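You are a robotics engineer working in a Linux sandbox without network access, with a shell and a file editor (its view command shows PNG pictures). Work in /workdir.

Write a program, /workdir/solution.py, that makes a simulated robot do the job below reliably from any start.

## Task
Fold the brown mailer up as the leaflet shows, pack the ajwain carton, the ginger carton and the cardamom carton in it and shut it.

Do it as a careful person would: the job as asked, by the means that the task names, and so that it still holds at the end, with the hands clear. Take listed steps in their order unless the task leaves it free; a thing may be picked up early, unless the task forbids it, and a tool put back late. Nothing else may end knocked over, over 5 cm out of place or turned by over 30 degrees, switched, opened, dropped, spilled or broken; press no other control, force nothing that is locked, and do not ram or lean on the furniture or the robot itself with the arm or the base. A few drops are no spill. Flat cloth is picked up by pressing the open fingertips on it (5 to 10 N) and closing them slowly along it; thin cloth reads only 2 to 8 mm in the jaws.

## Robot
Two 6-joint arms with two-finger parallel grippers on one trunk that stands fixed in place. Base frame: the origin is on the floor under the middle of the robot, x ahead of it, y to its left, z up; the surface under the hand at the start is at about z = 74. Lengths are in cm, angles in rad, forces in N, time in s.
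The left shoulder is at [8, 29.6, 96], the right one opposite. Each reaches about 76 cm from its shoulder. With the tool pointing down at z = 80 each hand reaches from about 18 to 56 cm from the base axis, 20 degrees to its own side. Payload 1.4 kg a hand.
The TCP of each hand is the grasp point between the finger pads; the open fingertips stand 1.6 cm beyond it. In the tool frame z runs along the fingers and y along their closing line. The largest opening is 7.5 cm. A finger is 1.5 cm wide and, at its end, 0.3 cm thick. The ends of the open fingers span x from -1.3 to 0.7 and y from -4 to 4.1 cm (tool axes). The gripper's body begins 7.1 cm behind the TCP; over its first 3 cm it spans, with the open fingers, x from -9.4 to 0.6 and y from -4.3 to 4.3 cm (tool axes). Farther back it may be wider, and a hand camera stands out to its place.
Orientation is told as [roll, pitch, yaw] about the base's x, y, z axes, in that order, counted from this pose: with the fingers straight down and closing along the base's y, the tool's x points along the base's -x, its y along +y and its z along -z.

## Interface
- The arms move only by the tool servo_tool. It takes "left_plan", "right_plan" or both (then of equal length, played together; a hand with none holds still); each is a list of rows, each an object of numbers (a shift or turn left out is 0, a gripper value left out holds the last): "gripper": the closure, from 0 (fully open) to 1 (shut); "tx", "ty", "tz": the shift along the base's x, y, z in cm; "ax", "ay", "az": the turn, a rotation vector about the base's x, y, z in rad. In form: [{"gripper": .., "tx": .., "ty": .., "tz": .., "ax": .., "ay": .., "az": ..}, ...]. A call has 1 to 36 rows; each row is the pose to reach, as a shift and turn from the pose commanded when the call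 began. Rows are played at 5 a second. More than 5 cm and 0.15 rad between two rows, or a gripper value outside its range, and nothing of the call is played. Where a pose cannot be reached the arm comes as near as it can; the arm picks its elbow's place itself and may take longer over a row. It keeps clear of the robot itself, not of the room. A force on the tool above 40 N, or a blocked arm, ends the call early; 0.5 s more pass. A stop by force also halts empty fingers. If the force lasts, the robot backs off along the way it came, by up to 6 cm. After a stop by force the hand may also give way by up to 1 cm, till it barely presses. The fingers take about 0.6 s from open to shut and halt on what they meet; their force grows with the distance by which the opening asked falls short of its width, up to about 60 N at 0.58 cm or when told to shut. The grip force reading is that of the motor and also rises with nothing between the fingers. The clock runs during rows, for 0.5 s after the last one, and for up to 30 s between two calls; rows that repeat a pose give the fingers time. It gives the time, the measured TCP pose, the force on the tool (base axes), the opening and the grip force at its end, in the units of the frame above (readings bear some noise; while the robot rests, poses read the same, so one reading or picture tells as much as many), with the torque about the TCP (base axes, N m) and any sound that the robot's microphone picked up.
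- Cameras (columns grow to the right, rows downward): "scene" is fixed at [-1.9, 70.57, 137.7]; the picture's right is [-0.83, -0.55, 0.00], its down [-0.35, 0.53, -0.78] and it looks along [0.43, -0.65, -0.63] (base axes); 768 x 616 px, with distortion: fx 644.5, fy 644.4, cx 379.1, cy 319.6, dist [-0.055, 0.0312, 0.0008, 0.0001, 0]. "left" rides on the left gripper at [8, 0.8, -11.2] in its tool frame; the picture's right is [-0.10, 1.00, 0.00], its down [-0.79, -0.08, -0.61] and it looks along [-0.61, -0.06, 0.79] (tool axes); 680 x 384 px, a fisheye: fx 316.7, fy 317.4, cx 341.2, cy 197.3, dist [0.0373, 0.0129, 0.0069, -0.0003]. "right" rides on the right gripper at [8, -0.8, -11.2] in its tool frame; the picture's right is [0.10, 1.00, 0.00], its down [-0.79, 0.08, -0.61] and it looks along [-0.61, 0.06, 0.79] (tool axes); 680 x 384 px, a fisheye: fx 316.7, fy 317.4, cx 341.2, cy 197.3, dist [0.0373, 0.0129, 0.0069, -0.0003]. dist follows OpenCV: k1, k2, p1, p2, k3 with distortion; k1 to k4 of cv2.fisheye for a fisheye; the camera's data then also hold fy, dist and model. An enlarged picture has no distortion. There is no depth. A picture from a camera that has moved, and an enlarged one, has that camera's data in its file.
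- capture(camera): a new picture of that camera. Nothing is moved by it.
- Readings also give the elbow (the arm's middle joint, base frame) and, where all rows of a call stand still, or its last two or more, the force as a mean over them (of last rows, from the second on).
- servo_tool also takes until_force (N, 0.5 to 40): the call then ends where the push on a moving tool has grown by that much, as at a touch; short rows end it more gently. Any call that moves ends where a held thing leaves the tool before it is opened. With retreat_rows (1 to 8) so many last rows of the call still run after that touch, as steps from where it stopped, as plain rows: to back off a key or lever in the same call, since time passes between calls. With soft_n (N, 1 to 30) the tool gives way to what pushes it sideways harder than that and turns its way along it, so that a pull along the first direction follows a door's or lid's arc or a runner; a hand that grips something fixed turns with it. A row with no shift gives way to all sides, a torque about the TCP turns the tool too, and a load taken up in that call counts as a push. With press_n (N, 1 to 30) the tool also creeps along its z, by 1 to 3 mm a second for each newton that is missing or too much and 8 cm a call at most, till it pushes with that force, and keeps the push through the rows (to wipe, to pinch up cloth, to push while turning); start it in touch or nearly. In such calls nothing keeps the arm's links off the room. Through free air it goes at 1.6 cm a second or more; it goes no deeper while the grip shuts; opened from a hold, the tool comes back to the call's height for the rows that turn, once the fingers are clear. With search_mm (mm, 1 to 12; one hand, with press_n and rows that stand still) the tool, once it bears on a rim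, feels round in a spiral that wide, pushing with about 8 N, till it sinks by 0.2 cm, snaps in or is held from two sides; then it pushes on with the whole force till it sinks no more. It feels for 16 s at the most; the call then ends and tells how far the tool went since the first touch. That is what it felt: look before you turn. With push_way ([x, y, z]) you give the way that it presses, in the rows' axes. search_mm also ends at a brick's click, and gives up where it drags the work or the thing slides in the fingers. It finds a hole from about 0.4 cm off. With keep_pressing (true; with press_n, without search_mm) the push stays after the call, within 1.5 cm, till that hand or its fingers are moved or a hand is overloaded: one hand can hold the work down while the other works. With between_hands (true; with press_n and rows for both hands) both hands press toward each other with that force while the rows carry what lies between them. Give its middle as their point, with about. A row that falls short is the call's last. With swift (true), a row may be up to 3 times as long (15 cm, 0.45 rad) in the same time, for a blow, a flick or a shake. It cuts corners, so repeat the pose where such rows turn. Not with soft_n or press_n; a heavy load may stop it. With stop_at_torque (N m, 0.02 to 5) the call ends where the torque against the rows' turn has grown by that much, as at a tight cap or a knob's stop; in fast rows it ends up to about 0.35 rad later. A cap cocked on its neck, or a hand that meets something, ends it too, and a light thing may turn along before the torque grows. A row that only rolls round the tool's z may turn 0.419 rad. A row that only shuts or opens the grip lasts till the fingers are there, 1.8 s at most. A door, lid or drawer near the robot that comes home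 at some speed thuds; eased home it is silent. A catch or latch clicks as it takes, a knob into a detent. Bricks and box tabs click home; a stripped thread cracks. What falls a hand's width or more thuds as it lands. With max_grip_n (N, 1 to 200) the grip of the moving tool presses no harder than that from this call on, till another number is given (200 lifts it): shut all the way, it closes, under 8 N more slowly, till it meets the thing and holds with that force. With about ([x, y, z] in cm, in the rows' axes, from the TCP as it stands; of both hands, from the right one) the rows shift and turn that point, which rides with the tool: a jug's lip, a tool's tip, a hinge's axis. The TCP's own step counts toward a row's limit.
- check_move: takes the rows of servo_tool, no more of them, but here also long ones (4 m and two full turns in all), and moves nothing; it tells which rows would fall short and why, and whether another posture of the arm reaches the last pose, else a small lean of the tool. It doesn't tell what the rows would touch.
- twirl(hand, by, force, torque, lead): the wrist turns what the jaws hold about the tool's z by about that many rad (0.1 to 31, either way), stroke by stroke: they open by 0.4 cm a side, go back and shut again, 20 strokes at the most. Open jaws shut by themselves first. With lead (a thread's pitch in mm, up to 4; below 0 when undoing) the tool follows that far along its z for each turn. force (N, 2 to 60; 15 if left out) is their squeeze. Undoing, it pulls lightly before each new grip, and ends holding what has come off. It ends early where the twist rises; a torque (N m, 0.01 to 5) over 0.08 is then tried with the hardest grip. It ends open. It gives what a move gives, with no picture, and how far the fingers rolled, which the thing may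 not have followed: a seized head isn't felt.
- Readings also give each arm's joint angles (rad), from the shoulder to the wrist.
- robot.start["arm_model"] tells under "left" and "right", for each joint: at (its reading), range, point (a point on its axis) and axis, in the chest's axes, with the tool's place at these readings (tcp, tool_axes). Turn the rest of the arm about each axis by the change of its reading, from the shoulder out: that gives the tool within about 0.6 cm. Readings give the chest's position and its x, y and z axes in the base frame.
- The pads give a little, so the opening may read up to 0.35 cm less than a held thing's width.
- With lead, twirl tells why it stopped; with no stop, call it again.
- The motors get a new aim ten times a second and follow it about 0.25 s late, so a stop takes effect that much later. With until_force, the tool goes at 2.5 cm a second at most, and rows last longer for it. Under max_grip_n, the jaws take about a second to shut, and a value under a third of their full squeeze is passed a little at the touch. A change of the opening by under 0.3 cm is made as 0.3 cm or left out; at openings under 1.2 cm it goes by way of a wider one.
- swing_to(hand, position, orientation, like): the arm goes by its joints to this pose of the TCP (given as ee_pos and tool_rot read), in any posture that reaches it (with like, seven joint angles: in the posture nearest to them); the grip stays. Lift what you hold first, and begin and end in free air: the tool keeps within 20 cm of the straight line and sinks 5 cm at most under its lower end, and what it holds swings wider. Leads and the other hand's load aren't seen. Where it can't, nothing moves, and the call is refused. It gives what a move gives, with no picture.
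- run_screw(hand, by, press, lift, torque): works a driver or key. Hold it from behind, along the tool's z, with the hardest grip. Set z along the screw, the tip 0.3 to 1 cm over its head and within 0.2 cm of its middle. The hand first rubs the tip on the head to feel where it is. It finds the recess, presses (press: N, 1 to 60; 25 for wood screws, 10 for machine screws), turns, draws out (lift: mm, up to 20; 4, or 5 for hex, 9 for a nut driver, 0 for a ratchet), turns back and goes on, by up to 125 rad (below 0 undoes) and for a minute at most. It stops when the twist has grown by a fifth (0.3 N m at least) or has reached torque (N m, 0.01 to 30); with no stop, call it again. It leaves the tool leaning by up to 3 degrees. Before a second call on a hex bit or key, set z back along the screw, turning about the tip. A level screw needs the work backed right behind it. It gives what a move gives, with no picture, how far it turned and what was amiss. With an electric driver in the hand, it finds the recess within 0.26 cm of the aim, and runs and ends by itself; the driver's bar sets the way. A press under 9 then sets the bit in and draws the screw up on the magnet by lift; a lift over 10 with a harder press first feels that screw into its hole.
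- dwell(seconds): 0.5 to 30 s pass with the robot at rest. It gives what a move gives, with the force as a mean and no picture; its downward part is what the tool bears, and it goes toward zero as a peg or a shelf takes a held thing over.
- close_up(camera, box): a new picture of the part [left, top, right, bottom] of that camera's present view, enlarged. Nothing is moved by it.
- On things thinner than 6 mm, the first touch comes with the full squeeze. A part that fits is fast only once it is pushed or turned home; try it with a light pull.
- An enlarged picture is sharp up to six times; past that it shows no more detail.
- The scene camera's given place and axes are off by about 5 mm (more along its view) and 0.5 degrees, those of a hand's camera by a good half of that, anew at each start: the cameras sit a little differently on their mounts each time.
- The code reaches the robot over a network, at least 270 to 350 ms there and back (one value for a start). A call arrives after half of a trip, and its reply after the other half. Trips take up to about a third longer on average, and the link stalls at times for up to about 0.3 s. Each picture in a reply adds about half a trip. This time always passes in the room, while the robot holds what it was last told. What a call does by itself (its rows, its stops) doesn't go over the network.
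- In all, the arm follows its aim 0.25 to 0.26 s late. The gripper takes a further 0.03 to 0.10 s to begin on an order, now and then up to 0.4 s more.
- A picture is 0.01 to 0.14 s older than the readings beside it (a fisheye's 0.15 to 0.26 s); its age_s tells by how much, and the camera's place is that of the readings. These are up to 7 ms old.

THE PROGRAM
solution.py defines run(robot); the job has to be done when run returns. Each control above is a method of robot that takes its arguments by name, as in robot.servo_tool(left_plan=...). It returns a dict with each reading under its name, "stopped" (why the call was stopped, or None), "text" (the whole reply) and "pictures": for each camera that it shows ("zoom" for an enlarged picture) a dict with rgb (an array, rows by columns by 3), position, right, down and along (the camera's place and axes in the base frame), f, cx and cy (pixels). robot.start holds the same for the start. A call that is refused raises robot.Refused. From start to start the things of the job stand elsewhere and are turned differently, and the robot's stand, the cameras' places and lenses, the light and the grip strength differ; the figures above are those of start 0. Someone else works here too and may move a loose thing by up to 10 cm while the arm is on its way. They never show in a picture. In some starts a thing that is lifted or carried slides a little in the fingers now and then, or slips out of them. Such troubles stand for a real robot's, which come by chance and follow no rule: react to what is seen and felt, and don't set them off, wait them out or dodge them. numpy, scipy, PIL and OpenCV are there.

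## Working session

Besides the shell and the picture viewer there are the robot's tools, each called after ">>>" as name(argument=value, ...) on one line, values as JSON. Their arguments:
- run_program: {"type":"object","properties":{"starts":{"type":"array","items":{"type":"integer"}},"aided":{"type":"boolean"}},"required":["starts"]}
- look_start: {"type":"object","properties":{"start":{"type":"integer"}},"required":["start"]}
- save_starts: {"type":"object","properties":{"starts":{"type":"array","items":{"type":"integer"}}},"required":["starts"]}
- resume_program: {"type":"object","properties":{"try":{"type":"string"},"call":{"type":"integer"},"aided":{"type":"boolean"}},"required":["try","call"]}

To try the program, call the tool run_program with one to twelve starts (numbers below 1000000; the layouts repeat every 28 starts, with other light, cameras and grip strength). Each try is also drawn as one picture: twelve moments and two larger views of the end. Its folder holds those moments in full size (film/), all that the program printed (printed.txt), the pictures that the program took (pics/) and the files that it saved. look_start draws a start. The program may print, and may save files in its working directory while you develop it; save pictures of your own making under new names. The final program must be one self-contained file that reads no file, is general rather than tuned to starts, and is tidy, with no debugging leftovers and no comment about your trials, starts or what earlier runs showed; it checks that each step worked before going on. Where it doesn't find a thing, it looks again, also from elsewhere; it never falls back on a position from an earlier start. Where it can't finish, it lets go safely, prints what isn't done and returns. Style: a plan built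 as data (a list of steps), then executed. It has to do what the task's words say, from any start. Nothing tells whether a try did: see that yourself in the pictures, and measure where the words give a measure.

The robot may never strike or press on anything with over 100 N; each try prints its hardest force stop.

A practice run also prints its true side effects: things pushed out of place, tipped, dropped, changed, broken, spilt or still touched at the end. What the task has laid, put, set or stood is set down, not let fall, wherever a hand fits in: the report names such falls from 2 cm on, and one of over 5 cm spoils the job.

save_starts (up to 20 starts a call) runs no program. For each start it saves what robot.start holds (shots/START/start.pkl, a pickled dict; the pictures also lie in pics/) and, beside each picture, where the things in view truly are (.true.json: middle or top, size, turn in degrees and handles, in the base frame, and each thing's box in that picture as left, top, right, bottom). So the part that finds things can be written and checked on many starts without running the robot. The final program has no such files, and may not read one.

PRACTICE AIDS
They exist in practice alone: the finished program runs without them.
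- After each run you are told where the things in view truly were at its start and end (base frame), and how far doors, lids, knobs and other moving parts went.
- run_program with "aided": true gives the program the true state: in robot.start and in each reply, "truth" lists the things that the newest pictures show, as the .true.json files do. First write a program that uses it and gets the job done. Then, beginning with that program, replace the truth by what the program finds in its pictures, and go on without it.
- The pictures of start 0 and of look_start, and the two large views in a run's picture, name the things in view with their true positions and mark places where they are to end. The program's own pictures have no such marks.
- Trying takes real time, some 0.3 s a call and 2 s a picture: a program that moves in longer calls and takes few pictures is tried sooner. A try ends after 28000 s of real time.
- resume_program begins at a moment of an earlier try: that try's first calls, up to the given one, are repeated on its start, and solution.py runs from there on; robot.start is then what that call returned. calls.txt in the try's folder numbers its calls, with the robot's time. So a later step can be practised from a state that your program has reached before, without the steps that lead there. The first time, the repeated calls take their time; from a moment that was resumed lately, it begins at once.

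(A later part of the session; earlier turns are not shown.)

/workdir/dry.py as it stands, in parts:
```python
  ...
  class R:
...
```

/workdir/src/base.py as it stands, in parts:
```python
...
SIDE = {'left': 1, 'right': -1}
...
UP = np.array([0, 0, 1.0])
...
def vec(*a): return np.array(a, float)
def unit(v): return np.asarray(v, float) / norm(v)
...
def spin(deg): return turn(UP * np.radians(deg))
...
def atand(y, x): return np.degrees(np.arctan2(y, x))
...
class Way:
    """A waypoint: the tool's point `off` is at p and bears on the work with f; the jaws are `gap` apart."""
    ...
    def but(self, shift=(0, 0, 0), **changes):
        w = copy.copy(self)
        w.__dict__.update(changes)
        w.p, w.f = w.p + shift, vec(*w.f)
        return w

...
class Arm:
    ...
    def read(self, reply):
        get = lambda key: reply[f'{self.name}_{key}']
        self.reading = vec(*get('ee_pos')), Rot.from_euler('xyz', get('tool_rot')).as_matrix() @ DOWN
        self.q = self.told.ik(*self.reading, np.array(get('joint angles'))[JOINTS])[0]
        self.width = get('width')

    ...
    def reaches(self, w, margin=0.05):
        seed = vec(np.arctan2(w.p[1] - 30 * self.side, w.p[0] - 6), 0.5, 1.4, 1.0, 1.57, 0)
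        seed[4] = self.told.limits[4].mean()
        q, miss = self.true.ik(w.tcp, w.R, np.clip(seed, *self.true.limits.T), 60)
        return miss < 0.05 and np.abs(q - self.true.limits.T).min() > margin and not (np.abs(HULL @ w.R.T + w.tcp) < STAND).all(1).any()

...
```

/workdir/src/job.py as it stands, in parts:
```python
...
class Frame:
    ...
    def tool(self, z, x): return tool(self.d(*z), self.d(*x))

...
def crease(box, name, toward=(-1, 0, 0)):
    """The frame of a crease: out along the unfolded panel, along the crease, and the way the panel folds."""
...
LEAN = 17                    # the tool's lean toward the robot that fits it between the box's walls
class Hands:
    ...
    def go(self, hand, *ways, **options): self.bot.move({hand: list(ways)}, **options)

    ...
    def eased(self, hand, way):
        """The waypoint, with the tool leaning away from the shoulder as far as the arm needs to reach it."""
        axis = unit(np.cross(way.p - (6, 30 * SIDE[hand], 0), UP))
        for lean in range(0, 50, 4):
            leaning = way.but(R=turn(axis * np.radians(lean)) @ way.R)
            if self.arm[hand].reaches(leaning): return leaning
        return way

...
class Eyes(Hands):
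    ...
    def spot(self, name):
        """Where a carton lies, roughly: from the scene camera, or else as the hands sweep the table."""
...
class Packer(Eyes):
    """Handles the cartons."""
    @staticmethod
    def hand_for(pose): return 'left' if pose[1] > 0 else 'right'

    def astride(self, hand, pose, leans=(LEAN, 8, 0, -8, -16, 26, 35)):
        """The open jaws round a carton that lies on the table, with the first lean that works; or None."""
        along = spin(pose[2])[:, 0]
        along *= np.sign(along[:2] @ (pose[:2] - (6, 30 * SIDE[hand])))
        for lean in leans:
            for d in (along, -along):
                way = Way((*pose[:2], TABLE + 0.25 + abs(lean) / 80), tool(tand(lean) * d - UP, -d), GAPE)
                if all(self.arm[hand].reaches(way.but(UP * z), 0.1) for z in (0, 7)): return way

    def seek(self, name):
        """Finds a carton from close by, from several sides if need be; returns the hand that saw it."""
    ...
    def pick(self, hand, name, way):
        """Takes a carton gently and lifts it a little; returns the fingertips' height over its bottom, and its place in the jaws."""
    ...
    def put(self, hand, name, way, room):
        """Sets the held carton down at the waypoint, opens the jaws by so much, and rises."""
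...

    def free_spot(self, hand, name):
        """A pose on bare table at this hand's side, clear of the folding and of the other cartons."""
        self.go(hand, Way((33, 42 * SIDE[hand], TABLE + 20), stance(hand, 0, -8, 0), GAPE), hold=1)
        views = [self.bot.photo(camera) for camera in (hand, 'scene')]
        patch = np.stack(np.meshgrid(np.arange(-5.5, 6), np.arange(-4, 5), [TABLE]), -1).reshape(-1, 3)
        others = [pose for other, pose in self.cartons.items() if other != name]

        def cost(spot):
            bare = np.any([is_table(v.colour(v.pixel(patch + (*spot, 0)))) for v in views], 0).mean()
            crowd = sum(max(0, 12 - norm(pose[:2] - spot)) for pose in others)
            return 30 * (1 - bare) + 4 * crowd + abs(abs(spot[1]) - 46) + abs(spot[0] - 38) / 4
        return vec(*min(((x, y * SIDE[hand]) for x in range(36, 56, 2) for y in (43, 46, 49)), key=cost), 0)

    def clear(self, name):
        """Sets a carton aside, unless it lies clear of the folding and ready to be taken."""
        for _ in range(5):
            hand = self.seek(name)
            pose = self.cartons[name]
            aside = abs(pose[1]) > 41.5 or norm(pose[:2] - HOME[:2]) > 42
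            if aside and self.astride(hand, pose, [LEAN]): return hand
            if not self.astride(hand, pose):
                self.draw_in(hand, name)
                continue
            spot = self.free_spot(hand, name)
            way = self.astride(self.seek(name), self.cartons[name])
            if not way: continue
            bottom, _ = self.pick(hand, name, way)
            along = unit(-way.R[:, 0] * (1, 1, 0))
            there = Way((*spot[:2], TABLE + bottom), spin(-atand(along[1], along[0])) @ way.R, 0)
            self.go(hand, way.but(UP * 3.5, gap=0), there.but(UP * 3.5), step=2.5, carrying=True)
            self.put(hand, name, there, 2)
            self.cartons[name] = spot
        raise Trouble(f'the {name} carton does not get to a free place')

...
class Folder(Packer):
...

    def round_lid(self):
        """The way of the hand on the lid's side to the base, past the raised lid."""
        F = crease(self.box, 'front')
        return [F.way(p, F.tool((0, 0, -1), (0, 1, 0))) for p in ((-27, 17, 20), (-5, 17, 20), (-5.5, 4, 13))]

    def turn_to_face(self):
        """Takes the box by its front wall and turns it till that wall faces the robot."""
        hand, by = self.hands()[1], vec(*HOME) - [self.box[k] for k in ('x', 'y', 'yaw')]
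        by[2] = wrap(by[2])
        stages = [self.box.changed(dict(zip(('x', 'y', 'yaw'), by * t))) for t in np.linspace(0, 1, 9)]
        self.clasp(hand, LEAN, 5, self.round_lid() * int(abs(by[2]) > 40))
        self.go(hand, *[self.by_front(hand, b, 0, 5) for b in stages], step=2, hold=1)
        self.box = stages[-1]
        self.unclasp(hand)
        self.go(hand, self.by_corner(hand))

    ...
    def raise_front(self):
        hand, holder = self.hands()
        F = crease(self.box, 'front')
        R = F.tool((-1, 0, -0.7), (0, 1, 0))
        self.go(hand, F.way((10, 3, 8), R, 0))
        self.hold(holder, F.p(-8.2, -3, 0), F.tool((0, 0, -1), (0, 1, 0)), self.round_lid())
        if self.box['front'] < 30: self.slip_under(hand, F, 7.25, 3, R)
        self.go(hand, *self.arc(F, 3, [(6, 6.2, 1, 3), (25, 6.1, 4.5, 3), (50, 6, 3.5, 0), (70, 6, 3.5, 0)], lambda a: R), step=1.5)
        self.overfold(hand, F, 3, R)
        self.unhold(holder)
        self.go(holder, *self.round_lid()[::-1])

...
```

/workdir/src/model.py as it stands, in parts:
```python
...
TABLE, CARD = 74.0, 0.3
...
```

```bash
cd /workdir && cat src/model.py src/vision.py src/plan.py
```

```text
# ---- The mailer: panels in the flat blank (u along the box, v toward the lid, cm) ----
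TABLE, CARD = 74.0, 0.3
def both(half): return half + [(-u, v) for u, v in half[::-1]]
def blank():
    """name: (parent, a point of the crease, the way from the crease into the panel, outline)"""
    P = {'base': (None, None, None, both([(9.84, -5.65), (9.84, 5.65)])),
         'front': ('base', (0, -5.65), (0, -1), both([(0, -11.9), (.7, -12.2), (1, -12.9), (9.49, -12.9), (9.49, -5.65)])),
         'back': ('base', (0, 5.65), (0, 1), both([(9.49, 5.65), (9.49, 12.96)])),
         'lid': ('back', (0, 12.96), (0, 1), both([(8.72, 12.96), (8.72, 23.91)])),
         'tuck': ('lid', (0, 23.91), (0, 1), both([(8.4, 23.91), (8.4, 28.5), (8.1, 29.5), (7.4, 30.2), (6.4, 30.5)]))}
    ear = [(9.49, 5.95), (14.45, 5.95), (14.8, 6.3), (14.8, 11.15), (12.3, 12.55), (9.49, 12.75)]
    for s, side in ((-1, 'left'), (1, 'right')):
        for name, parent, at, outline in (
                ('front ear', 'front', 9.49, [(u, -v) for u, v in ear]),
                ('back ear', 'back', 9.49, ear),
                ('outer', 'base', 9.84, [(9.84, -5.75), (17.14, -5.75), (17.14, 5.75), (9.84, 5.75)]),
                ('top', side + ' outer', 17.14, [(17.14, -5.3), (17.82, -5.3), (17.82, 5.3), (17.14, 5.3)]),
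                ('inner', side + ' top', 17.82, [(17.82, -5.3), (24.85, -5.1), (24.85, 5.1), (17.82, 5.3)]),
                ('wing', 'lid', 8.72, [(8.72, 13.15), (10.5, 13.5), (12.2, 14.4), (13.8, 15.85), (15.2, 17.85), (15.2, 20.9), (8.72, 23.2)])):
            P[side + ' ' + name] = (parent, (s * at, 0), (s, 0), [(s * u, v) for u, v in outline])
    return P
PANELS = blank()

def fold(angles):
    """Each panel's turn and shift from the flat blank, for crease angles in degrees."""
    T = {}
    for name, (parent, at, way, _) in PANELS.items():
        if parent is None:
            T[name] = np.eye(3), np.zeros(3)
            continue
        Q, c = turn(vec(way[1], -way[0], 0) * np.radians(angles.get(name, 0))), vec(*at, CARD / 2)
        R, t = T[parent]
        T[name] = R @ Q, t + R @ (c - Q @ c)
    return T

def inside(poly, pts):
    poly = np.asarray(poly); a, b = poly[:, None], np.roll(poly, -1, 0)[:, None]
    x, y = pts[:, 0], pts[:, 1]
    cut = (a[..., 1] > y) != (b[..., 1] > y)
    at = a[..., 0] + (y - a[..., 1]) * (b[..., 0] - a[..., 0]) / (b[..., 1] - a[..., 1] + 1e-12)
    return (cut & (x < at)).sum(0) % 2 == 1

def rim(poly, gap):
    """Points along an outline, and the outward normals there."""
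    poly = np.asarray(poly, float); nxt = np.roll(poly, -1, 0)
    way = np.sign(np.sum(poly[:, 0] * nxt[:, 1] - poly[:, 1] * nxt[:, 0]))
    P, N = [], []
    for a, b in zip(poly, nxt):
        if norm(b - a) < 1e-6: continue
        n, d = max(1, round(norm(b - a) / gap)), unit(b - a)
        P += [a + (b - a) * (i + .5) / n for i in range(n)]; N += [(way * d[1], -way * d[0])] * n
    return np.array(P), np.array(N)


NAMES = list(PANELS)


class RIM:
    """Points along the outlines of all panels."""
    parts = [rim(outline, 0.7) for *_, outline in PANELS.values()]
    panel = np.concatenate([[i] * len(p) for i, (p, _) in enumerate(parts)])
    point, normal = (np.pad(np.vstack(a), ((0, 0), (0, 1))) for a in zip(*parts))


class Box(dict):
    """The mailer's state: x, y and yaw of its base, and each crease's angle."""
    def __init__(self, x=0, y=0, yaw=0):
        super().__init__(dict.fromkeys(NAMES[1:], 0.0), x=x, y=y, yaw=yaw)

    def changed(self, by):
        box = copy.copy(self)
        for k, d in by.items(): box[k] += d
        return box

    def but(self, values): return self.changed({k: v - self[k] for k, v in values.items()})

    @property
    def origin(self): return vec(self['x'], self['y'], TABLE)

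    def panels(self):
        R = spin(self['yaw'])
        turns, shifts = map(np.array, zip(*fold(self).values()))
        return R @ turns, shifts @ R.T + self.origin

    def point(self, name, u, v, w=CARD / 2):
        R, t = (a[NAMES.index(name)] for a in self.panels())
        return R @ vec(u, v, w) + t

    def depth(self, eye, P, but=None):
        """How far each ray from the eye through P goes till it meets a panel."""
        rays = (P - eye) / norm(P - eye, axis=1)[:, None]
        out = np.full(len(P), np.inf)
        for i, (R, t) in enumerate(zip(*self.panels())):
            e, d = (eye - t) @ R, rays @ R
            far = (CARD / 2 - e[2]) / (d[:, 2] + 1e-12)
            hit = (far > 0) & inside(PANELS[NAMES[i]][3], e[:2] + d[:, :2] * far[:, None])
            out = np.where(hit & (but != i), np.minimum(out, far), out)
        return out


# ---- Seeing ----
class View:
    """A picture with its camera's pose: `at` is its place, the rows of `axes` are right, down and along."""
    def __init__(self, picture, arm=None):
        self.lens = {k: picture.get(k) for k in ('f', 'fy', 'cx', 'cy', 'dist', 'model')}
        self.rgb = np.asarray(picture['rgb'])
        self.kinds = is_card(self.rgb), is_table(self.rgb)
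        self.at, self.axes = vec(*picture['position']), np.array([picture[k] for k in ('right', 'down', 'along')], float)
        if arm:
            p, R = arm.reading
            self.hand, self.q, self.seat = arm.name, arm.q, ((self.at - p) @ R, self.axes @ R)
            self.at, self.axes = self.placed(arm.pose(), arm.mount)

    def placed(self, pose, mount):
        p, R = pose
        return p + R @ (self.seat[0] + mount[:3]), self.seat[1] @ (R @ turn(mount[3:])).T

    def moved(self, x):
        v = copy.copy(self)
        v.at, v.axes = self.at + x[:3], self.axes @ turn(x[3:]).T
        return v

    def pixel(self, P):
        x, y, z = np.moveaxis((P - self.at) @ self.axes.T, -1, 0)
        c = self.lens
        if c['model'] == 'fisheye':
            r = np.hypot(x, y) + 1e-9
            t = np.arctan2(r, z)
            g = t * np.polyval([*c['dist'][3::-1], 1], t * t) / r
        else:
            z = np.maximum(z, 0.8 * np.hypot(x, y) + 1e-9)
            g = np.polyval([c['dist'][1], c['dist'][0], 1], (x * x + y * y) / z ** 2) / z
        return np.stack([x * g * c['f'] + c['cx'], y * g * (c['fy'] or c['f']) + c['cy']], -1)

    def colour(self, pixels):
        xy = np.atleast_3d(pixels).astype('f4') if pixels.ndim == 3 else pixels[None].astype('f4')
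        out = cv2.remap(self.rgb, xy[..., 0], xy[..., 1], cv2.INTER_LINEAR).astype('f4')
        return out.reshape(pixels.shape[:-1] + (3,))


def chroma(rgb):
    """Red over blue, and green over the two, in logarithms."""
    r, g, b = np.moveaxis(np.log(rgb + 4.0), -1, 0)
    return r - b, g - (r + b) / 2


def is_card(rgb):
    warm, green = chroma(rgb)
    return (warm > 0.27) & (warm < 1.0) & (green > -0.02) & (green < 0.2)


def is_table(rgb):
    warm, green = chroma(rgb)
    return (warm < -0.12) & (warm > -0.75) & (np.abs(green) < 0.12)


CELL = 0.5
GRID = np.stack(np.meshgrid(np.arange(0, 105, CELL), np.arange(-72, 72, CELL), [TABLE], indexing='ij'), -1)[:, :, 0]


def spot_blank(views):
    """The best match of the flat blank's shape with the table as seen from above: a Box, and its score."""
    seen = 0
    for v in views:
        rgb = v.colour(v.pixel(GRID))
        seen = seen + (is_card(rgb) * 1.0 - is_table(rgb)).astype('f4')
    seen, best, half = np.clip(seen, -1, 1), (-np.inf, None), 72
    for yaw in range(0, 360, 4):
        shape = np.zeros((2 * half + 1,) * 2, 'u1')
        for *_, outline in PANELS.values():
            cv2.fillPoly(shape, [np.rint((np.array(outline) @ spin(yaw)[:2, :2].T)[:, ::-1] / CELL + half).astype('i4')], 1)
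        kernel = 2.0 * shape - cv2.dilate(shape, np.ones((15, 15)))
        score = cv2.filter2D(seen, -1, kernel.astype('f4'), borderType=cv2.BORDER_CONSTANT)[:140] / np.abs(kernel).sum()
        i = np.unravel_index(score.argmax(), score.shape)
        if score[i] > best[0]: best = score[i], Box(*GRID[i][:2], wrap(yaw))
    return best[::-1]


class Outline:
    """The edges of the mailer that a view shows: points on its panels, and their normals in the picture."""
    def __init__(self, view, box):
        T = box.panels()
        R, t = T[0][RIM.panel], T[1][RIM.panel]
        to_world = lambda local: np.einsum('nij,nj->ni', R, local) + t
        eye = np.einsum('nji,nj->ni', R, view.at - t) - RIM.point
        local = RIM.point + np.outer(((eye * RIM.normal).sum(1) > 0) != (eye[:, 2] > 0), UP * CARD)
        P = to_world(local)
        at = view.pixel(P)
        along = view.pixel(to_world(local + np.cross(UP, RIM.normal) * 0.1)) - at
        normal = along[:, ::-1] * (1, -1) / (norm(along, axis=1)[:, None] + 1e-9)
        middle = RIM.point + UP * CARD / 2 - RIM.normal * 0.15
        sign = np.sign(((at - view.pixel(to_world(middle))) * normal).sum(1))[:, None]
        out = np.cross(P - view.at, np.einsum('nij,nj->ni', R, np.cross(UP, RIM.normal)))
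        out *= (np.sign((out * (P - to_world(middle))).sum(1)) / (norm(out, axis=1) + 1e-9))[:, None]
        gap = box.depth(view.at, P + out * 0.5) - norm(P - view.at, axis=1)
        shown = box.depth(view.at, P, RIM.panel) > norm(P - view.at, axis=1) - 0.1
        keep = shown & (gap > 2.0) & (at > 4).all(1) & (at < vec(*view.rgb.shape[1::-1]) - 5).all(1)
        self.view, self.panel, self.local = view, RIM.panel[keep], local[keep]
        self.at, self.normal, self.free = at[keep], (normal * sign)[keep], np.isinf(gap[keep])

    def search(self, reach):
        """Looks along each normal for the step from card to table."""
        if not len(self.at):
            self.found, self.target = np.zeros(0, bool), self.at
            return
        t = np.arange(-reach - 3, reach + 3.01, 0.5)
        rgb = self.view.colour(self.at[:, None] + self.normal[:, None] * t[:, None])
        warm, t = rgb[..., 0] - rgb[..., 2], t[6:-6]
        step = np.maximum(warm[:, 5:-7] - warm[:, 7:-5], 0) * is_card(rgb[:, :-12]) * is_table(rgb[:, 12:])
        liked = step * np.exp(-(t / reach) ** 2) * self.free[:, None]
        step = step * (np.abs(t - t[liked.argmax(1), None]) <= 1.5) + 1e-9
        self.found = liked.max(1) > 2
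        self.target = self.at + self.normal * ((step @ t) / step.sum(1))[:, None]

    def misses(self, T, shift):
        i = self.found
        P = np.einsum('nij,nj->ni', T[0][self.panel[i]], self.local[i]) + T[1][self.panel[i]]
        return ((self.view_0.moved(shift).pixel(P) - self.target[i]) * self.normal[i]).sum(1)


def fit(views, box, loose, play=(0.15, 0.005), reaches=(12, 8, 5, 3)):
    """Fits the box's values named in loose, {name: how far it may be off}, to the edges in the views.
    Each camera may give by play (cm, rad). Returns the box, the cameras' shifts, the edges and the solution."""
    names, n = list(loose), len(loose)
    scale = np.r_[list(loose.values()), np.tile(np.repeat(play, 3), len(views))]
    x = np.zeros(len(scale))
    split = lambda x: (box.changed(dict(zip(names, x[:n] * scale[:n]))), (x * scale)[n:].reshape(-1, 6))
    for reach in reaches:
        now, shifts = split(x)
        edges = [Outline(v.moved(s), now) for v, s in zip(views, shifts)]
        for e, v in zip(edges, views):
            e.view_0 = v
            e.search(reach)

        def misses(x):
            now, shifts = split(x)
            T = now.panels()
            m = np.concatenate([e.misses(T, s) for e, s in zip(edges, shifts)])
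            soft = 0.3 + reach / 6
            return np.r_[np.sign(m) * np.sqrt(np.log1p((m / soft) ** 2)), x]
        solution = least_squares(misses, x, max_nfev=8, diff_step=None)
        x = solution.x
    return *split(x), edges, solution


def silhouette(view, box):
    """The mailer's shape in the picture."""
    T = box.panels()
    P = np.einsum('nij,nj->ni', T[0][RIM.panel], RIM.point + RIM.normal * 0.05 + UP * CARD / 2) + T[1][RIM.panel]
    pixels, shape = np.rint(view.pixel(P) * 8).astype('i4'), np.zeros(view.rgb.shape[:2], 'u1')
    for i in range(len(NAMES)): cv2.fillPoly(shape, [pixels[RIM.panel == i]], 1, shift=3)
    return shape.view(bool)


def likeness(views, box):
    """The pixels of card, and the pixels of table, that the box would cover."""
    shapes = [silhouette(v, box) for v in views]
    return vec(*(sum(np.count_nonzero(s & v.kinds[k]) for v, s in zip(views, shapes)) for k in (0, 1)))


def likeliest(views, boxes):
    return max(boxes, key=lambda box: likeness(views, box) @ (1, -1))


# ---- The cartons: length, width, height, the way their colour lies in chroma, and from where on it is not the table's or card's ----
CARTONS = {'ajwain': (8.5, 5.0, 1.7, (1, 0), 1.05), 'ginger': (8.0, 4.8, 1.7, (-1, 0), 0.1), 'cardamom': (7.5, 4.5, 1.6, (0, 2.5), 0.25)}
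LABEL = 0.87, 0.44           # share of a carton's top that its pale label takes


def find_carton(view, name, z=TABLE):
    """The x, y and yaw of a carton whose bottom is at height z, or None."""
    length, width, height, hue, least = CARTONS[name]
    colour = lambda P: view.colour(view.pixel(P + UP * (z + height - TABLE)))
    table = np.median(chroma(view.rgb[view.kinds[1]]), 1) if view.kinds[1].sum() > 500 else vec(-0.4, 0.03)
    rgb = colour(GRID)
    tint = np.stack(chroma(rgb), -1)
    score = np.clip((tint - table) @ hue - least, 0, 0.3) * (tint[..., 1] > -0.04) * (rgb.max(2) > 25)
    density = cv2.blur(score, (11, 11))
    a, b = length * LABEL[0] / 2, width * LABEL[1] / 2
    points, normals = rim([(a, b), (-a, b), (-a, -b), (a, -b)], 0.4)
    ends = normals[:, 0] != 0
    ring = lambda at, yaw, out: at + np.exp(1j * np.radians(yaw)) * ((points + out * normals) @ (1, 1j))
    patch = np.stack(np.meshgrid(*[np.arange(-9, 9.01, 0.1)] * 2, [0.0]), -1)[:, :, 0]
    for _ in range(4):
        i = np.unravel_index(density.argmax(), density.shape)
        if density[i] < 0.01: break
        density[norm(GRID - GRID[i], axis=2) < 6] = 0
        near = cv2.GaussianBlur(colour(GRID[i] + patch), (0, 0), 0.7)
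        pale = np.log(near.min(2) + 8)
        pick = lambda image, w: cv2.remap(image, *[(10 * np.atleast_2d(c) + 90).astype('f4') for c in (w.real, w.imag)], cv2.INTER_LINEAR)
        steps = lambda at, yaw: pick(pale, ring(at, yaw, -0.17)) - pick(pale, ring(at, yaw, 0.17))
        at, yaw = 0j, 0.0
        for span, count, swing, turns in ((3.3, 23, 90, 37), (0.4, 9, 6, 9), (0.1, 9, 1.5, 9)):
            x, y, t = (g.reshape(-1, 1) for g in np.meshgrid(*[np.linspace(-span, span, count)] * 2, np.linspace(-swing, swing, turns)))
            best = np.tanh(steps(at + x + 1j * y, yaw + t) / (0.1 if span > 1 else 0.5)).sum(1).argmax()
            at, yaw = at + x[best, 0] + 1j * y[best, 0], yaw + t[best, 0]
        sharp = steps(at, yaw)[0] > 0.03
        border, label = (np.median(chroma(pick(near, ring(at, yaw, out)[~ends])[0]), 1) for out in (0.8, -0.25))
        hues = {other: (border - label) @ size[3] for other, size in CARTONS.items()}
        if sharp.mean() > 0.85 and sharp[ends].mean() > 0.6 and hues[name] > 0.15 and hues[name] == max(hues.values()):
            return vec(GRID[i][0] + at.real, GRID[i][1] + at.imag, wrap(yaw, 180))


# ---- The plan: what is to be done, the move with its arguments, and the creases after it as (expected, least, most) ----
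def side_creases(hand): return {f'{hand} {part}': (90, 70, 110) for part in ('outer', 'top', 'inner')}


UPRIGHT = 88, 68, 108
PLAN = [
    ('find the blank', Folder.survey, (), None),
    *[(f'set the {name} carton aside', Folder.set_aside, (name,), None) for name in CARTONS],
    ('lay the blank across the table', Folder.lay_across, (), None),
    ('lift the edge of the front wall', Folder.start_front, (), {'front': (13, 6, 40)}),
    ('lift the edge of the tuck flap', Folder.start_tuck, (), {'tuck': (13, 6, 40)}),
    ('raise the back wall', Folder.raise_back, (), {'back': UPRIGHT, 'lid': (-19, -45, 20)}),
    ('raise the front wall', Folder.raise_front, (), {'front': UPRIGHT}),
    ('turn the box to face the robot', Folder.turn_to_face, (), {}),
    *[(f'fold in the {hand} {wall} ear', Folder.fold_ear, (hand, wall), {f'{hand} {wall} ear': (88, 62, 125)})
      for hand in HANDS for wall in ('front', 'back')],
    ('set the walls upright', Folder.true_up, ('left',), {'front': UPRIGHT, 'back': UPRIGHT}),
    *[(f'roll and lock the {hand} side', Folder.fold_side, (hand,), side_creases(hand)) for hand in HANDS],
    ('pack the ajwain carton', Folder.pack, ('ajwain', 2.0, 5.2), {}),
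    ('pack the ginger carton', Folder.pack, ('ginger', -2.4), {}),
    ('make room for the third carton', Folder.make_room, (), {}),
    ('pack the cardamom carton', Folder.pack, ('cardamom', -0.1), {}),
    *[(f'fold the {hand} lid wing', Folder.fold_wing, (hand,), {f'{hand} wing': (93, 72, 125)}) for hand in HANDS],
    ('fold the tuck flap', Folder.fold_tuck, ('right',), {'lid': (-14, -45, 20), 'tuck': (53, 35, 125)}),
    ('shut the lid', Folder.close_lid, ('right',), {'lid': (90, 83, 100), 'tuck': (90, 70, 125)}),
]


def carry_out(job, move, arguments, creases, tries=3):
    """Does a step and looks at what came of it; tries again if it did not work."""
    for left in reversed(range(tries)):
        try:
            move(job, *arguments)
            if creases is None: return
            job.look({name: limits[0] for name, limits in creases.items()})
            off = [name for name, (_, least, most) in creases.items() if not least < job.box[name] < most]
            if not off: return
            raise Trouble(f'the {off[0]} stands at {job.box[off[0]]:.0f} degrees')
        except Trouble as why:
            log('TROUBLE', why)
            fail(job)
            job.withdraw()
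            if not left: raise
            if creases is not None: job.look({name: job.box[name] for name in creases})
```

```bash
cd /workdir && cat src/dev.py mk.py dry.py last.sh; cat tmp/mz.py; ls runs | tail -3; ls shots | wc -l
```

```text
import builtins, pickle, base64, zlib, traceback, time
np.set_printoptions(precision=1, suppress=True, linewidth=200)
SHORT={'front wall':('F','front'),'back wall':('B','back'),'lid':('Lid','lid'),'tuck flap':('Tk','tuck')}
for _s in HANDS:
    for _n,_k,_m in (('front ear','fe','front ear'),('back ear','be','back ear'),('outer wall','o','outer'),('wall top','t','top'),('inner wall','i','inner'),('lid wing','w','wing')): SHORT[f'{_s} {_n}']=(_s[0]+_k,f'{_s} {_m}')
def log(*a):
    with open('log.txt', 'a') as f: builtins.print(*a, file=f)
class Proxy:
    def __init__(s, r, st): s.r, s.st, s.start, s.Refused = r, st, r.start, r.Refused; s.see(r.start)
    def see(s, rep):
        for t in rep.get('truth', []): s.st['T'][t['name']] = t
        if 'time' in rep: s.st['t'] = rep['time']
        for line in rep.get('text', '').split('\n'):
            if line.strip() and not re.match(r'(time|left|right|chest|stopped|truth|picture|camera|taken|stops so far|[0-9.]+ times)', line): log('   TEXT', line[:150])
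    def __getattr__(s, n):
        def call(**k):
            s.st['n'] += 1; rep = getattr(s.r, n)(**k); s.see(rep); return rep
        return call
ST = dict(n=0, T={}, ang={}, fix=None, t=0, pos=None, looks=0, car={})
def to_mine(job, p, yaw):
    m = ST['T']['brown mailer']
    if ST['fix'] is None: ST['fix'] = (vec(*m['centre'][:2], TABLE), job.box.origin, wrap(job.box['yaw'] - m['yaw']))
    o0, o1, dy = ST['fix']; return o1 + spin(dy) @ (vec(*p) - o0), yaw + dy
def true_box(job):
    T = ST['T']; m = T.get('brown mailer')
    if not m or job.arm['left'].true is job.arm['left'].told: return None
    p, yaw = to_mine(job, m['centre'], m['yaw']); b = Box(*p[:2], yaw)
    for n, (_, k) in SHORT.items(): b[k] = T.get('brown mailer ' + n, {}).get('now', 0)
    return b
def ang(job, hand):
    T=ST['T']; return ' '.join(f'{k}{T.get(f"brown mailer {n}", {}).get("now")}' for k,n in (('o',hand+' outer wall'),('t',hand+' wall top'),('i',hand+' inner wall'),('F','front wall'),('B','back wall')))
def peek(job, *cams):
    for c in cams: job.bot.robot.capture(camera=c)
fmt = lambda a, n=1: ','.join(f'{x:.{n}f}' for x in a).replace('-0.0', '0')
def keep(job, views, expected):
    ST['looks'] += 1; b = true_box(job)
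    pickle.dump(dict(views=[dict(at=v.at, axes=v.axes, lens=v.lens, png=cv2.imencode('.png', v.rgb)[1]) for v in views], expected=expected, box=dict(job.box), true=b and dict(b)), open(f'look{ST["looks"]:02d}.pkl', 'wb'))
def report(job, card, table):
    b, e = true_box(job), job.box; o = f"  look{ST['looks']} {e['x']:.1f},{e['y']:.1f},{e['yaw']:.0f} leak{100 * table / max(card, 1):.1f}"
    if b:
        o += f" err {fmt((e.origin - b.origin)[:2])},{wrap(e['yaw'] - b['yaw']):.1f}" + ''.join(f' {s}:{e[k]:.0f}/{b[k]:.0f}' for s, k in SHORT.values() if abs(e[k] - b[k]) > 3.5)
    log(o)
def report_carton(job, name, found):
    t = ST['T'].get(name + ' carton'); o = f'  saw {name} {found}'
    if t and found is not None and true_box(job): p, yaw = to_mine(job, t['centre'], t['yaw']); o += f" err {fmt(found[:2] - p[:2])},{wrap(found[2] - yaw, 180):.0f}"
    log(o)
def trace(job, tag=''):
    o = f'  {tag}'; f = fmt
    b = true_box(job) if job.box else None
    if b:
        R = spin(job.box['yaw']); d = (b.origin - job.box.origin) @ R; dy = wrap(b['yaw'] - job.box['yaw']); m = ST['T']['brown mailer']
        pos = f" M{f(d[:2])} y{dy:.0f}" + (f" tilt{m['tilt']}" if m['tilt'] else '')
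        if pos != ST['pos']: o += pos; ST['pos'] = pos
        for s, k in SHORT.values():
            if abs(b[k] - ST['ang'].get(s, 0)) > .9: o += f' {s}={b[k]:.0f}'; ST['ang'][s] = b[k]
        for n in CARTONS:
            t = ST['T'].get(n + ' carton')
            if not t: continue
            p = (vec(*t['centre']) - (*m['centre'][:2], TABLE)) @ spin(m['yaw'])
            if np.abs(p[:2]).max() < 11:
                s = f" {n[:3]}({f(p)},{wrap(t['yaw'] - m['yaw'] - 90, 180):.0f}" + (f" tilt{t['tilt']})" if t['tilt'] else ')')
                if s != ST['car'].get(n): o += s; ST['car'][n] = s
    if job.box and tag != 'end':
        R = spin(job.box['yaw'])
        for h, a in job.arm.items():
            key = tuple(np.round(a.tip() * 2))
            if key == ST.get(h) or a.tip()[2] > TABLE + 17 and abs(a.tip()[1]) > 20: continue
            ST[h] = key; o += f" |{h[0]} {f((a.tip()-job.box.origin)@R)} e{f((a.tip()-a.aim.p)@R)} P{f(a.push()@R,0)}"
    log(o)
def snap(job, P=None, rad=22):
    v = View(ST['scene']); P = job.box.origin + UP * 7 if P is None else P; u = v.pixel(P); s = rad * v.lens['f'] / norm(P - v.at)
    job.bot.robot.close_up(camera='scene', box=[int(x) for x in (max(0, u[0] - s), max(0, u[1] - s * .8), min(768, u[0] + s), min(616, u[1] + s * .8))])
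class Halt(Exception): pass
def fail(job):
    trace(job, 'fail'); ST['fails'] = ST.get('fails', 0) + 1
    if job.box: snap(job)
    if ST['fails'] > FAILS: raise Halt
def run(robot):
    first = 0
    if STATE:
        job, st, first = pickle.loads(zlib.decompress(base64.b64decode(STATE)))
        ST.update(st, fails=0); j = Folder.__new__(Folder); j.__dict__ = job['job']; job_bot = Bot.__new__(Bot); job_bot.reply = job['reply']; job_bot.clicks = 0
        job_bot.arm = j.arm = {h: revive(a) for h, a in job['arm'].items()}; job_bot.robot = Proxy(robot, ST); j.bot = job_bot
        j.__dict__.update({k: revive(v) for k, v in j.__dict__.items() if k not in ('bot', 'arm')}); job = j
    else:
        ST['scene'] = dict(robot.start['pictures']['scene'], rgb=np.zeros((2, 2, 3), 'u1')); job = Folder(Proxy(robot, ST))
    for i, (words, move, args, creases) in enumerate(PLAN + [('', 0, 0, 0)]):
        if i < first: continue
        state = dict(job={k: freeze(v) for k, v in job.__dict__.items() if k not in ('bot', 'arm', 'views')}, reply={k: v for k, v in job.bot.reply.items() if k != 'pictures'}, arm={h: freeze(a) for h, a in job.arm.items()})
        pickle.dump((state, ST, i), open(f'ck{i}.pkl', 'wb'))
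        if i >= STOP or not words: break
        log(f"[{i}] {words} call {ST['n']} t={ST['t']:.0f}")
        try: carry_out(job, move, args, creases)
        except Halt: return
        except Exception as e:
            log('FAIL', repr(e) if isinstance(e, Trouble) else traceback.format_exc()[-900:]); trace(job, 'fail'); snap(job); return
        trace(job, 'end')
    if not words: job.park(); log('DONE')
    snap(job)
def freeze(o):
    if type(o).__name__ == 'Box': return ('@', 'Box', dict(o))
    if type(o).__name__ in ('Arm', 'Chain', 'Way', 'Frame'): return ('@', type(o).__name__, {k: freeze(v) for k, v in o.__dict__.items()})
    if type(o) is dict: return {k: freeze(v) for k, v in o.items()}
    return o
def revive(o):
    if type(o) is tuple and len(o) == 3 and type(o[0]) is str and o[0] == '@':
        c = globals()[o[1]]
        if c is Box: b = Box(); b.update(o[2]); return b
        x = c.__new__(c); x.__dict__ = {k: revive(v) for k, v in o[2].items()}; return x
    if type(o) is dict: return {k: revive(v) for k, v in o.items()}
    return o
#!/usr/bin/env python3
"""mk.py [stop] | mk.py run step [stop] : builds the development solution.py"""
import sys,glob,base64,zlib,pickle,py_compile,os
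os.chdir('/workdir'); a=sys.argv[1:]; state=None; stop=999
if len(a)>=2:
    d=sorted(glob.glob('runs/*'))[-1] if a[0]=='-' else glob.glob(f'runs/*{a[0]}*')[-1] if '_' in a[0] else glob.glob(f'runs/{int(a[0]):03d}_*')[0]
    raw=open(f'{d}/ck{a[1]}.pkl','rb').read(); state=base64.b64encode(zlib.compress(raw)).decode()
    print('resume',os.path.basename(d),'call',pickle.loads(raw)[1]['n']); a=a[2:]
if a: stop=int(a[0])
src=''.join(open(f'src/{f}.py').read() for f in('base','model','vision','job','plan','exp','dev'))
open('solution.py','w').write(src+f'STATE={state!r}\nSTOP={stop}\nFAILS={os.environ.get("FAILS",2)}\n'); py_compile.compile('solution.py',doraise=True)
#!/usr/bin/env python3
"""Runs the built solution.py against a perfect robot with no world: finds reach errors. dry.py [starts]"""
import pickle, sys, os, json, glob, numpy as np
src=open('/workdir/solution.py').read(); os.makedirs('/tmp/dry',exist_ok=True); os.chdir('/tmp/dry')
for start in sys.argv[1:] or ['23']:
  g={'__name__':'s'}; exec(compile(src,'solution.py','exec'),g); globals().update({k:g[k] for k in ('vec','Box','HULL','STAND','CARTONS')})
  st=pickle.load(open(f'/workdir/shots/{start}/start.pkl','rb'))
  T={t['name']:t for f in glob.glob(f'/workdir/shots/{start}/pics/*.true.json') for t in json.load(open(f))['things']}
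  class R:
    class Refused(Exception): pass
    start=dict(st,text='')
    def __getattr__(s,n): return lambda **k: dict(text='',stopped=None,pictures=st['pictures'])
  worst={}; step=['']; rowsn=[0]; notes=[]
  def play(self,rows,options):
    self.clicks+=1; rowsn[0]+=max(map(len,rows.values()))*.2+.85
    for h,part in rows.items():
        a=self.arm[h]
        for row in part:
            q=row[2]; m=np.abs(q-a.true.limits.T).min(0); j=int(m.argmin()); w=row[1]
            if m[j]<worst.get((step[0],h),(0.03,))[0]: worst[step[0],h]=(round(float(m[j]),2),j+1,np.round(w.p))
            H=HULL.copy(); H[:,1]=np.where(np.abs(H[:,1])>6,np.sign(H[:,1])*(w.gap/2+2.85),H[:,1])
            c=(np.abs(H@w.R.T+w.tcp)-STAND).max(1).min()
            if c<worst.get((step[0],h,'stand'),(-0.5,))[0]: worst[step[0],h,'stand']=(round(float(c),1),np.round(w.p))
        a.sent,a.aim,a.goal,a.loaded,a.lag=part[-1]; a.q=a.goal; a.width=max(a.aim.gap,0.3)
  def log(*a):
    if a and str(a[0]).startswith('['): step[0]=a[0].split(']')[0][1:]
    if a and a[0] in('FAIL','TROUBLE'): print(start,step[0],*a)
  J=g['Folder']; g['Bot'].play=play; g['log']=log; g['FAILS']=0
  for n in('trace','peek','snap','report_carton'): g[n]=lambda *a,**k:None
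  def survey(s):
    s.park(); m=T['brown mailer']; s.box=Box(*m['centre'][:2],m['yaw']); s.cartons.update({n:vec(*T[n+' carton']['centre'][:2],T[n+' carton']['yaw']) for n in CARTONS}); job[0]=s
  job=[None]
  def look(s,e=()): job[0]=s; s.bot.move({h:[s.post(h)] for h in g['HANDS']}); s.box=s.box.but(dict(e))
  def squeeze(s,h,w,f,width): s.go(h,w,hold=4); s.arm[h].width=width; return True
  def draw(s,h,n,f=J.draw_in): notes.append('draw '+n); f(s,h,n)
  def put(s,h,n,w,r,f=J.put): notes.append(f'{n[:3]}{np.round(w.p[:2]).astype(int)}') if abs(w.p[1])>20 else 0; f(s,h,n,w,r)
  g['PLAN'][0]=('s',survey,(),None); J.look=look; J.squeeze=squeeze; J.in_jaws=lambda *a:None; J.draw_in=draw; J.put=put
  g['find_carton']=lambda v,n,z=0: job[0].cartons[n].copy()
  g['run'](R())
  print(start,'last',step[0],f'{rowsn[0]:.0f}s',*notes,*[f'\n    {k} {v}' for k,v in worst.items()])
#!/bin/bash
# prints of the last N runs
cd /workdir; for d in $(ls -d runs/* | sort -V | tail -${1:-1}); do echo "== $d"; cat $d/log.txt $d/printed.txt 2>/dev/null | tail -${2:-200}| cut -c1-${3:-260}; cp $d/film.png tmp/film.png; done; date
import cv2,glob,numpy as np,sys,os
# montage: run pattern cols width [indices]
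runs=sorted(glob.glob('runs/*'),key=lambda s:int(s.split('/')[1].split('_')[0]))
d=runs[int(sys.argv[1])] if sys.argv[1][0]=='-' else glob.glob(f'runs/{sys.argv[1]}_*')[0]
f=sorted(sum([glob.glob(f'{d}/pics/*{p}*.png') for p in sys.argv[2].split(',')],[]),key=lambda s:int(os.path.basename(s).split('_')[0])); n=int(sys.argv[3]); w=int(sys.argv[4])
if len(sys.argv)>5: f=eval('f['+sys.argv[5]+']') if ':' in sys.argv[5] else [f[int(i)] for i in sys.argv[5].split(',')]
ims=[]; h=max(int(w*cv2.imread(x).shape[0]/cv2.imread(x).shape[1]) for x in f)
for x in f:
    im=cv2.imread(x); im=cv2.resize(im,(w,int(w*im.shape[0]/im.shape[1])),interpolation=cv2.INTER_AREA); im=(255*(im/255.)**0.75).astype('u1')
    im=np.vstack([im,np.zeros((h-im.shape[0],w,3),'u1')]); cv2.putText(im,os.path.basename(x)[:-4],(3,15),0,0.5,(0,255,255),1); ims.append(im)
while len(ims)%n: ims.append(ims[0]*0)
cv2.imwrite('tmp/a.jpg',np.vstack([np.hstack(ims[i:i+n]) for i in range(0,len(ims),n)]))
083_start23
084_start23
085_start23
28
```

```bash
cd /workdir && ./mk.py && ./dry.py 23 21 0 1 && grep -n "round_lid" -A6 tmp/job_old.py | head -60; ls start0/pics
```

```text
23 8 TROUBLE the left hand cannot reach [37. -6. 87.]
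23 last 8 236s ajw[54 46] gin[36 49] 
    ('8', 'right', 'stand') (-1.6, array([ 33., -20.,  75.]))
21 2 TROUBLE the left hand cannot reach [48. 45. 78.]
21 last 2 48s ajw[38 46] 
    ('1', 'left', 'stand') (-0.8, array([20., 12., 79.])) 
    ('2', 'left', 'stand') (-0.8, array([24., 37., 79.]))
0 8 TROUBLE the left hand cannot reach [37. -6. 87.]
0 last 8 250s ajw[42 46] gin[54 46] car[ 38 -46]
1 8 TROUBLE the left hand cannot reach [37. -6. 87.]
1 last 8 237s ajw[36 46] car[ 54 -46] 
    ('8', 'right', 'stand') (-1.8, array([ 33., -19.,  75.]))
000_left.json
000_left.png
000_right.json
000_right.png
000_scene.json
000_scene.png
```

View /workdir/start0/pics/000_scene.png

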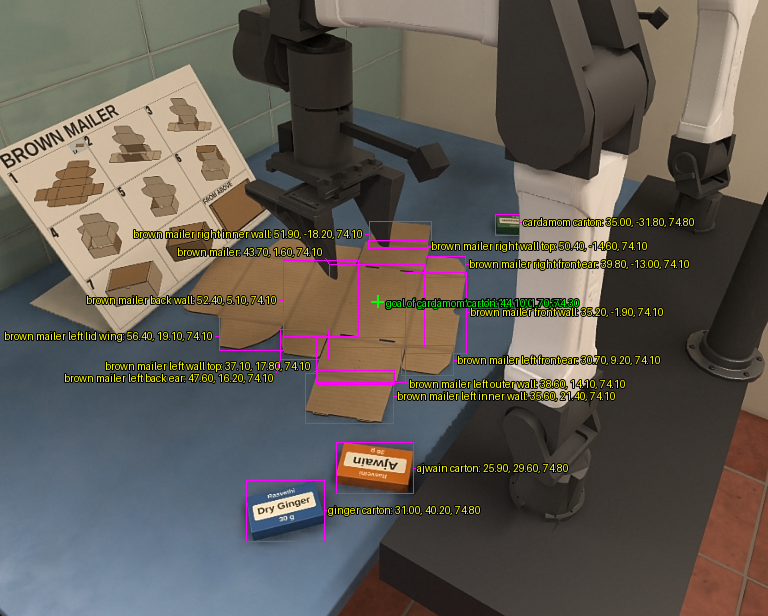

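```bash
cd /workdir && sed -i "s/    if a and a\[0\] in('FAIL','TROUBLE'): print(start,step\[0\],\*a)/    if a and a[0] in('FAIL','TROUBLE'):\n        print(start,step[0],*a)\n        if os.environ.get('TB'): import traceback; traceback.print_exc(); tb=sys.exc_info()[2]\n        while os.environ.get('TB') and tb.tb_next: tb=tb.tb_next\n        if os.environ.get('TB'): L=tb.tb_frame.f_locals; print(L.get('goal'),L.get('miss'),L['w'].R,L['self'].true.limits.T)/" dry.py && TB=1 ./dry.py 23 2>&1 | tail -32
```

```text
Traceback (most recent call last):
  File "solution.py", line 1297, in carry_out
    move(job, *arguments)
    ~~~~^^^^^^^^^^^^^^^^^
  File "solution.py", line 1080, in raise_front
    self.go(holder, *self.round_lid()[::-1])
    ~~~~~~~^^^^^^^^^^^^^^^^^^^^^^^^^^^^^^^^^
  File "solution.py", line 582, in go
    def go(self, hand, *ways, **options): self.bot.move({hand: list(ways)}, **options)
                                          ~~~~~~~~~~~~~^^^^^^^^^^^^^^^^^^^^^^^^^^^^^^^
  File "solution.py", line 184, in move
    rows = {h: self.arm[h].rows(w) for h, w in ways.items()}
               ~~~~~~~~~~~~~~~~^^^
  File "solution.py", line 160, in rows
    if miss > 1.0: raise Trouble(f'the {self.name} hand cannot reach {np.round(w.p)}')
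                   ^^^^^^^^^^^^^^^^^^^^^^^^^^^^^^^^^^^^^^^^^^^^^^^^^^^^^^^^^^^^^^^^^^^
s.Trouble: the left hand cannot reach [37. -6. 87.]
23 8 TROUBLE the left hand cannot reach [37. -6. 87.]
[0.8 1.2 0.3 1.5 1.6 0.5] 3.3537873609690307 [[-0.9  0.4 -0. ]
 [ 0.4  0.9 -0. ]
 [ 0.  -0.  -1. ]] [[-2.6 -1.5  0.  -1.5  0.  -2.1]
 [ 3.   2.1  3.1  1.5  3.1  2.1]]
23 last 8 236s ajw[54 46] gin[36 49] 
    ('8', 'right', 'stand') (-1.6, array([ 33., -20.,  75.]))
```

```bash
cd /workdir && python3 - <<'E'
import re
p='src/job.py'; s=open(p).read()
def rep(a,b,n=1):
    global s
    assert s.count(a)>=1,(a,s.count(a))
    s=s.replace(a,b)
rep('''    def round_lid(self):
        """The way of the hand on the lid's side to the base, past the raised lid."""
        F = crease(self.box, 'front')
        return [F.way(p, F.tool((0, 0, -1), (0, 1, 0))) for p in ((-27, 17, 20), (-5, 17, 20), (-5.5, 4, 13))]''',
'''    def round_lid(self, hand):
        """The way of the hand on the lid's side to the base, past the raised lid."""
        F = crease(self.box, 'front')
        return [self.eased(hand, F.way(p, F.tool((0, 0, -1), (0, 1, 0)))) for p in ((-27, 17, 20), (-5, 17, 20), (-5.5, 4, 13))]''')
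rep('self.round_lid() * int(abs(by[2]) > 40)','self.round_lid(hand) * int(abs(by[2]) > 40)')
rep('(0, 1, 0)), self.round_lid())','(0, 1, 0)), self.round_lid(holder))')
rep('self.round_lid()[::-1]','self.round_lid(holder)[::-1]')
rep("R = F.tool((-1, 0, -0.7), (0, 1, 0))","R = F.tool((-1, 0.2, -0.7), (0, 1, 0))")
rep('''    def free_spot(self, hand, name):
        """A pose on bare table at this hand's side, clear of the folding and of the other cartons."""''','''    def free_spots(self, hand, name):
        """Places at this hand's side, best first: on bare table, clear of the folding and of the other cartons."""''')
rep('''        return vec(*min(((x, y * SIDE[hand]) for x in range(36, 56, 2) for y in (43, 46, 49)), key=cost), 0)''',
'''        return sorted(((x, y * SIDE[hand]) for x in range(36, 56, 2) for y in (43, 46, 49)), key=cost)''')
rep('''            spot = self.free_spot(hand, name)
            way = self.astride(self.seek(name), self.cartons[name])
            if not way: continue
            bottom, _ = self.pick(hand, name, way)
            along = unit(-way.R[:, 0] * (1, 1, 0))
            there = Way((*spot[:2], TABLE + bottom), spin(-atand(along[1], along[0])) @ way.R, 0)
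            self.go(hand, way.but(UP * 3.5, gap=0), there.but(UP * 3.5), step=2.5, carrying=True)
            self.put(hand, name, there, 2)
            self.cartons[name] = spot
''','''            spots = self.free_spots(hand, name)
            way = self.seek(name) == hand and self.astride(hand, self.cartons[name])
            if not way: continue
            facing = -atand(way.R[1, 0], way.R[0, 0])
            ways = (Way((*spot, TABLE + 4), spin(facing + a) @ way.R, 0) for spot in spots for a in (180, 135, 225, 90, 270, 45, -45, 0))
            there = next(w for w in ways if self.arm[hand].reaches(w, 0.1) and self.astride(hand, self.lying(w), [LEAN]))
            bottom, _ = self.pick(hand, name, way)
            self.go(hand, way.but(UP * 3.5, gap=0), there, step=2.5, carrying=True)
            self.put(hand, name, there.but(UP * (bottom - 4)), 2)
            self.cartons[name] = self.lying(there)
''')
rep('''    def astride(self, hand''','''    @staticmethod
    def lying(way): return vec(*way.p[:2], atand(way.R[1, 0], way.R[0, 0]))

    def astride(self, hand''')
open(p,'w').write(s)
E
./mk.py && (./dry.py $(seq 0 13) > tmp/d1.txt 2>&1 & ./dry.py $(seq 14 27) > tmp/d2.txt 2>&1; wait; cat tmp/d1.txt tmp/d2.txt | cut -c1-170 | head -120)
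```

```text
0 last 24 835s ajw[42 46] gin[54 46] car[ 38 -46] 
    ('23', 'right') (0.01, 4, array([ 46., -15.,  96.]))
1 last 24 825s ajw[36 46] car[ 54 -46] 
    ('23', 'right') (0.01, 4, array([ 46., -15.,  96.]))
2 last 24 825s gin[40 46] car[ 44 -43] 
    ('23', 'right') (0.01, 4, array([ 46., -15.,  96.]))
3 last 24 814s ajw[46 46] car[ 52 -43] 
    ('23', 'right') (0.01, 4, array([ 46., -15.,  96.]))
4 last 24 845s ajw[38 46] gin[50 46] car[ 54 -43] 
    ('23', 'right') (0.01, 4, array([ 46., -15.,  96.]))
5 last 24 843s ajw[36 46] gin[54 46] car[ 38 -46] 
    ('23', 'right') (0.01, 4, array([ 46., -15.,  96.]))
6 last 24 857s ajw[38 46] gin[50 46] car[ 38 -46] 
    ('3', 'right', 'stand') (-1.1, array([ 23., -44.,  79.])) 
    ('4', 'left', 'stand') (-2.6, array([24.,  3., 74.])) 
    ('23', 'right') (0.01, 4, array([ 46., -15.,  96.]))
7 1 FAIL Traceback (most recent call last):
  File "solution.py", line 1408, in run
    try: carry_out(job, move, args, creases)
         ~~~~~~~~~^^^^^^^^^^^^^^^^^^^^^^^^^^
  File "solution.py", line 1301, in carry_out
    move(job, *arguments)
    ~~~~^^^^^^^^^^^^^^^^^
  File "solution.py", line 848, in set_aside
    self.clear(name)
    ~~~~~~~~~~^^^^^^
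  File "solution.py", line 827, in clear
    hand = self.seek(name)
  File "solution.py", line 756, in seek
    for R in [grip.R] * bool(grip) + [stance(hand, yaw=yaw) for yaw in (0, 70, -60, 110)]:
              ^^^^^^
AttributeError: 'NoneType' object has no attribute 'R'

7 last 1 2s
8 last 24 837s ajw[54 46] gin[36 46] car[ 38 -43] 
    ('23', 'right') (0.01, 4, array([ 46., -15.,  96.]))
9 last 24 840s ajw[38 46] gin[50 46] car[ 38 -46] 
    ('23', 'right') (0.01, 4, array([ 46., -15.,  96.]))
10 last 24 822s ajw[38 46] car[ 54 -49] 
    ('23', 'right') (0.01, 4, array([ 46., -15.,  96.]))
11 last 24 816s gin[54 46] car[ 54 -46] 
    ('23', 'right') (0.01, 4, array([ 46., -15.,  96.]))
12 last 24 823s ajw[38 46] gin[50 46] 
    ('23', 'right') (0.01, 4, array([ 46., -15.,  96.]))
13 last 24 834s ajw[38 46] gin[54 46] car[ 40 -46] 
    ('23', 'right') (0.01, 4, array([ 46., -15.,  96.]))
14 last 24 837s ajw[38 46] gin[52 46] car[ 54 -46] 
    ('23', 'right') (0.01, 4, array([ 46., -15.,  96.]))
15 last 24 799s car[ 54 -46] 
    ('23', 'right') (0.01, 4, array([ 46., -15.,  96.]))
16 last 24 815s ajw[48 46] gin[36 49] 
    ('23', 'right') (0.01, 4, array([ 46., -15.,  96.]))
17 last 24 821s ajw[38 46] car[ 38 -46] 
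    ('23', 'right') (0.01, 4, array([ 46., -15.,  96.]))
18 last 24 835s ajw[38 46] gin[50 46] car[ 54 -46] 
    ('23', 'right') (0.01, 4, array([ 46., -15.,  96.]))
19 last 24 806s gin[54 46] car[ 38 -46] 
    ('23', 'right') (0.01, 4, array([ 46., -15.,  96.]))
20 1 TROUBLE the left hand cannot reach [30. 35. 83.]
20 last 1 8s
21 3 FAIL Traceback (most recent call last):
  File "solution.py", line 1408, in run
    try: carry_out(job, move, args, creases)
         ~~~~~~~~~^^^^^^^^^^^^^^^^^^^^^^^^^^
  File "solution.py", line 1301, in carry_out
    move(job, *arguments)
    ~~~~^^^^^^^^^^^^^^^^^
  File "solution.py", line 848, in set_aside
    self.clear(name)
    ~~~~~~~~~~^^^^^^
  File "solution.py", line 827, in clear
    hand = self.seek(name)
  File "solution.py", line 756, in seek
    for R in [grip.R] * bool(grip) + [stance(hand, yaw=yaw) for yaw in (0, 70, -60, 110)]:
              ^^^^^^
AttributeError: 'NoneType' object has no attribute 'R'

21 last 3 63s ajw[38 46] gin[50 46] 
    ('1', 'left', 'stand') (-0.8, array([20., 12., 79.])) 
    ('2', 'left', 'stand') (-0.8, array([24., 37., 79.]))
22 last 24 833s ajw[38 46] gin[50 46] car[ 36 -46] 
    ('23', 'right') (0.01, 4, array([ 46., -15.,  96.]))
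23 last 24 824s ajw[54 46] gin[36 49] 
    ('23', 'right') (0.01, 4, array([ 46., -15.,  96.]))
24 last 24 803s car[ 36 -46] 
    ('23', 'right') (0.01, 4, array([ 46., -15.,  96.]))
25 last 24 821s ajw[36 49] car[ 36 -46] 
    ('1', 'left', 'stand') (-1.1, array([25., 38., 79.])) 
    ('23', 'right') (0.01, 4, array([ 46., -15.,  96.]))
26 last 24 823s ajw[38 46] car[ 36 -49] 
    ('7', 'right') (0.02, 4, array([ 49., -24.,  88.])) 
    ('8', 'left', 'stand') (-0.8, array([32., 19., 75.])) 
    ('23', 'right') (0.01, 4, array([ 46., -15.,  96.]))
27 3 TROUBLE the right hand cannot reach [ 42. -26.  91.]
27 last 3 67s ajw[46 46] gin[36 43]
```

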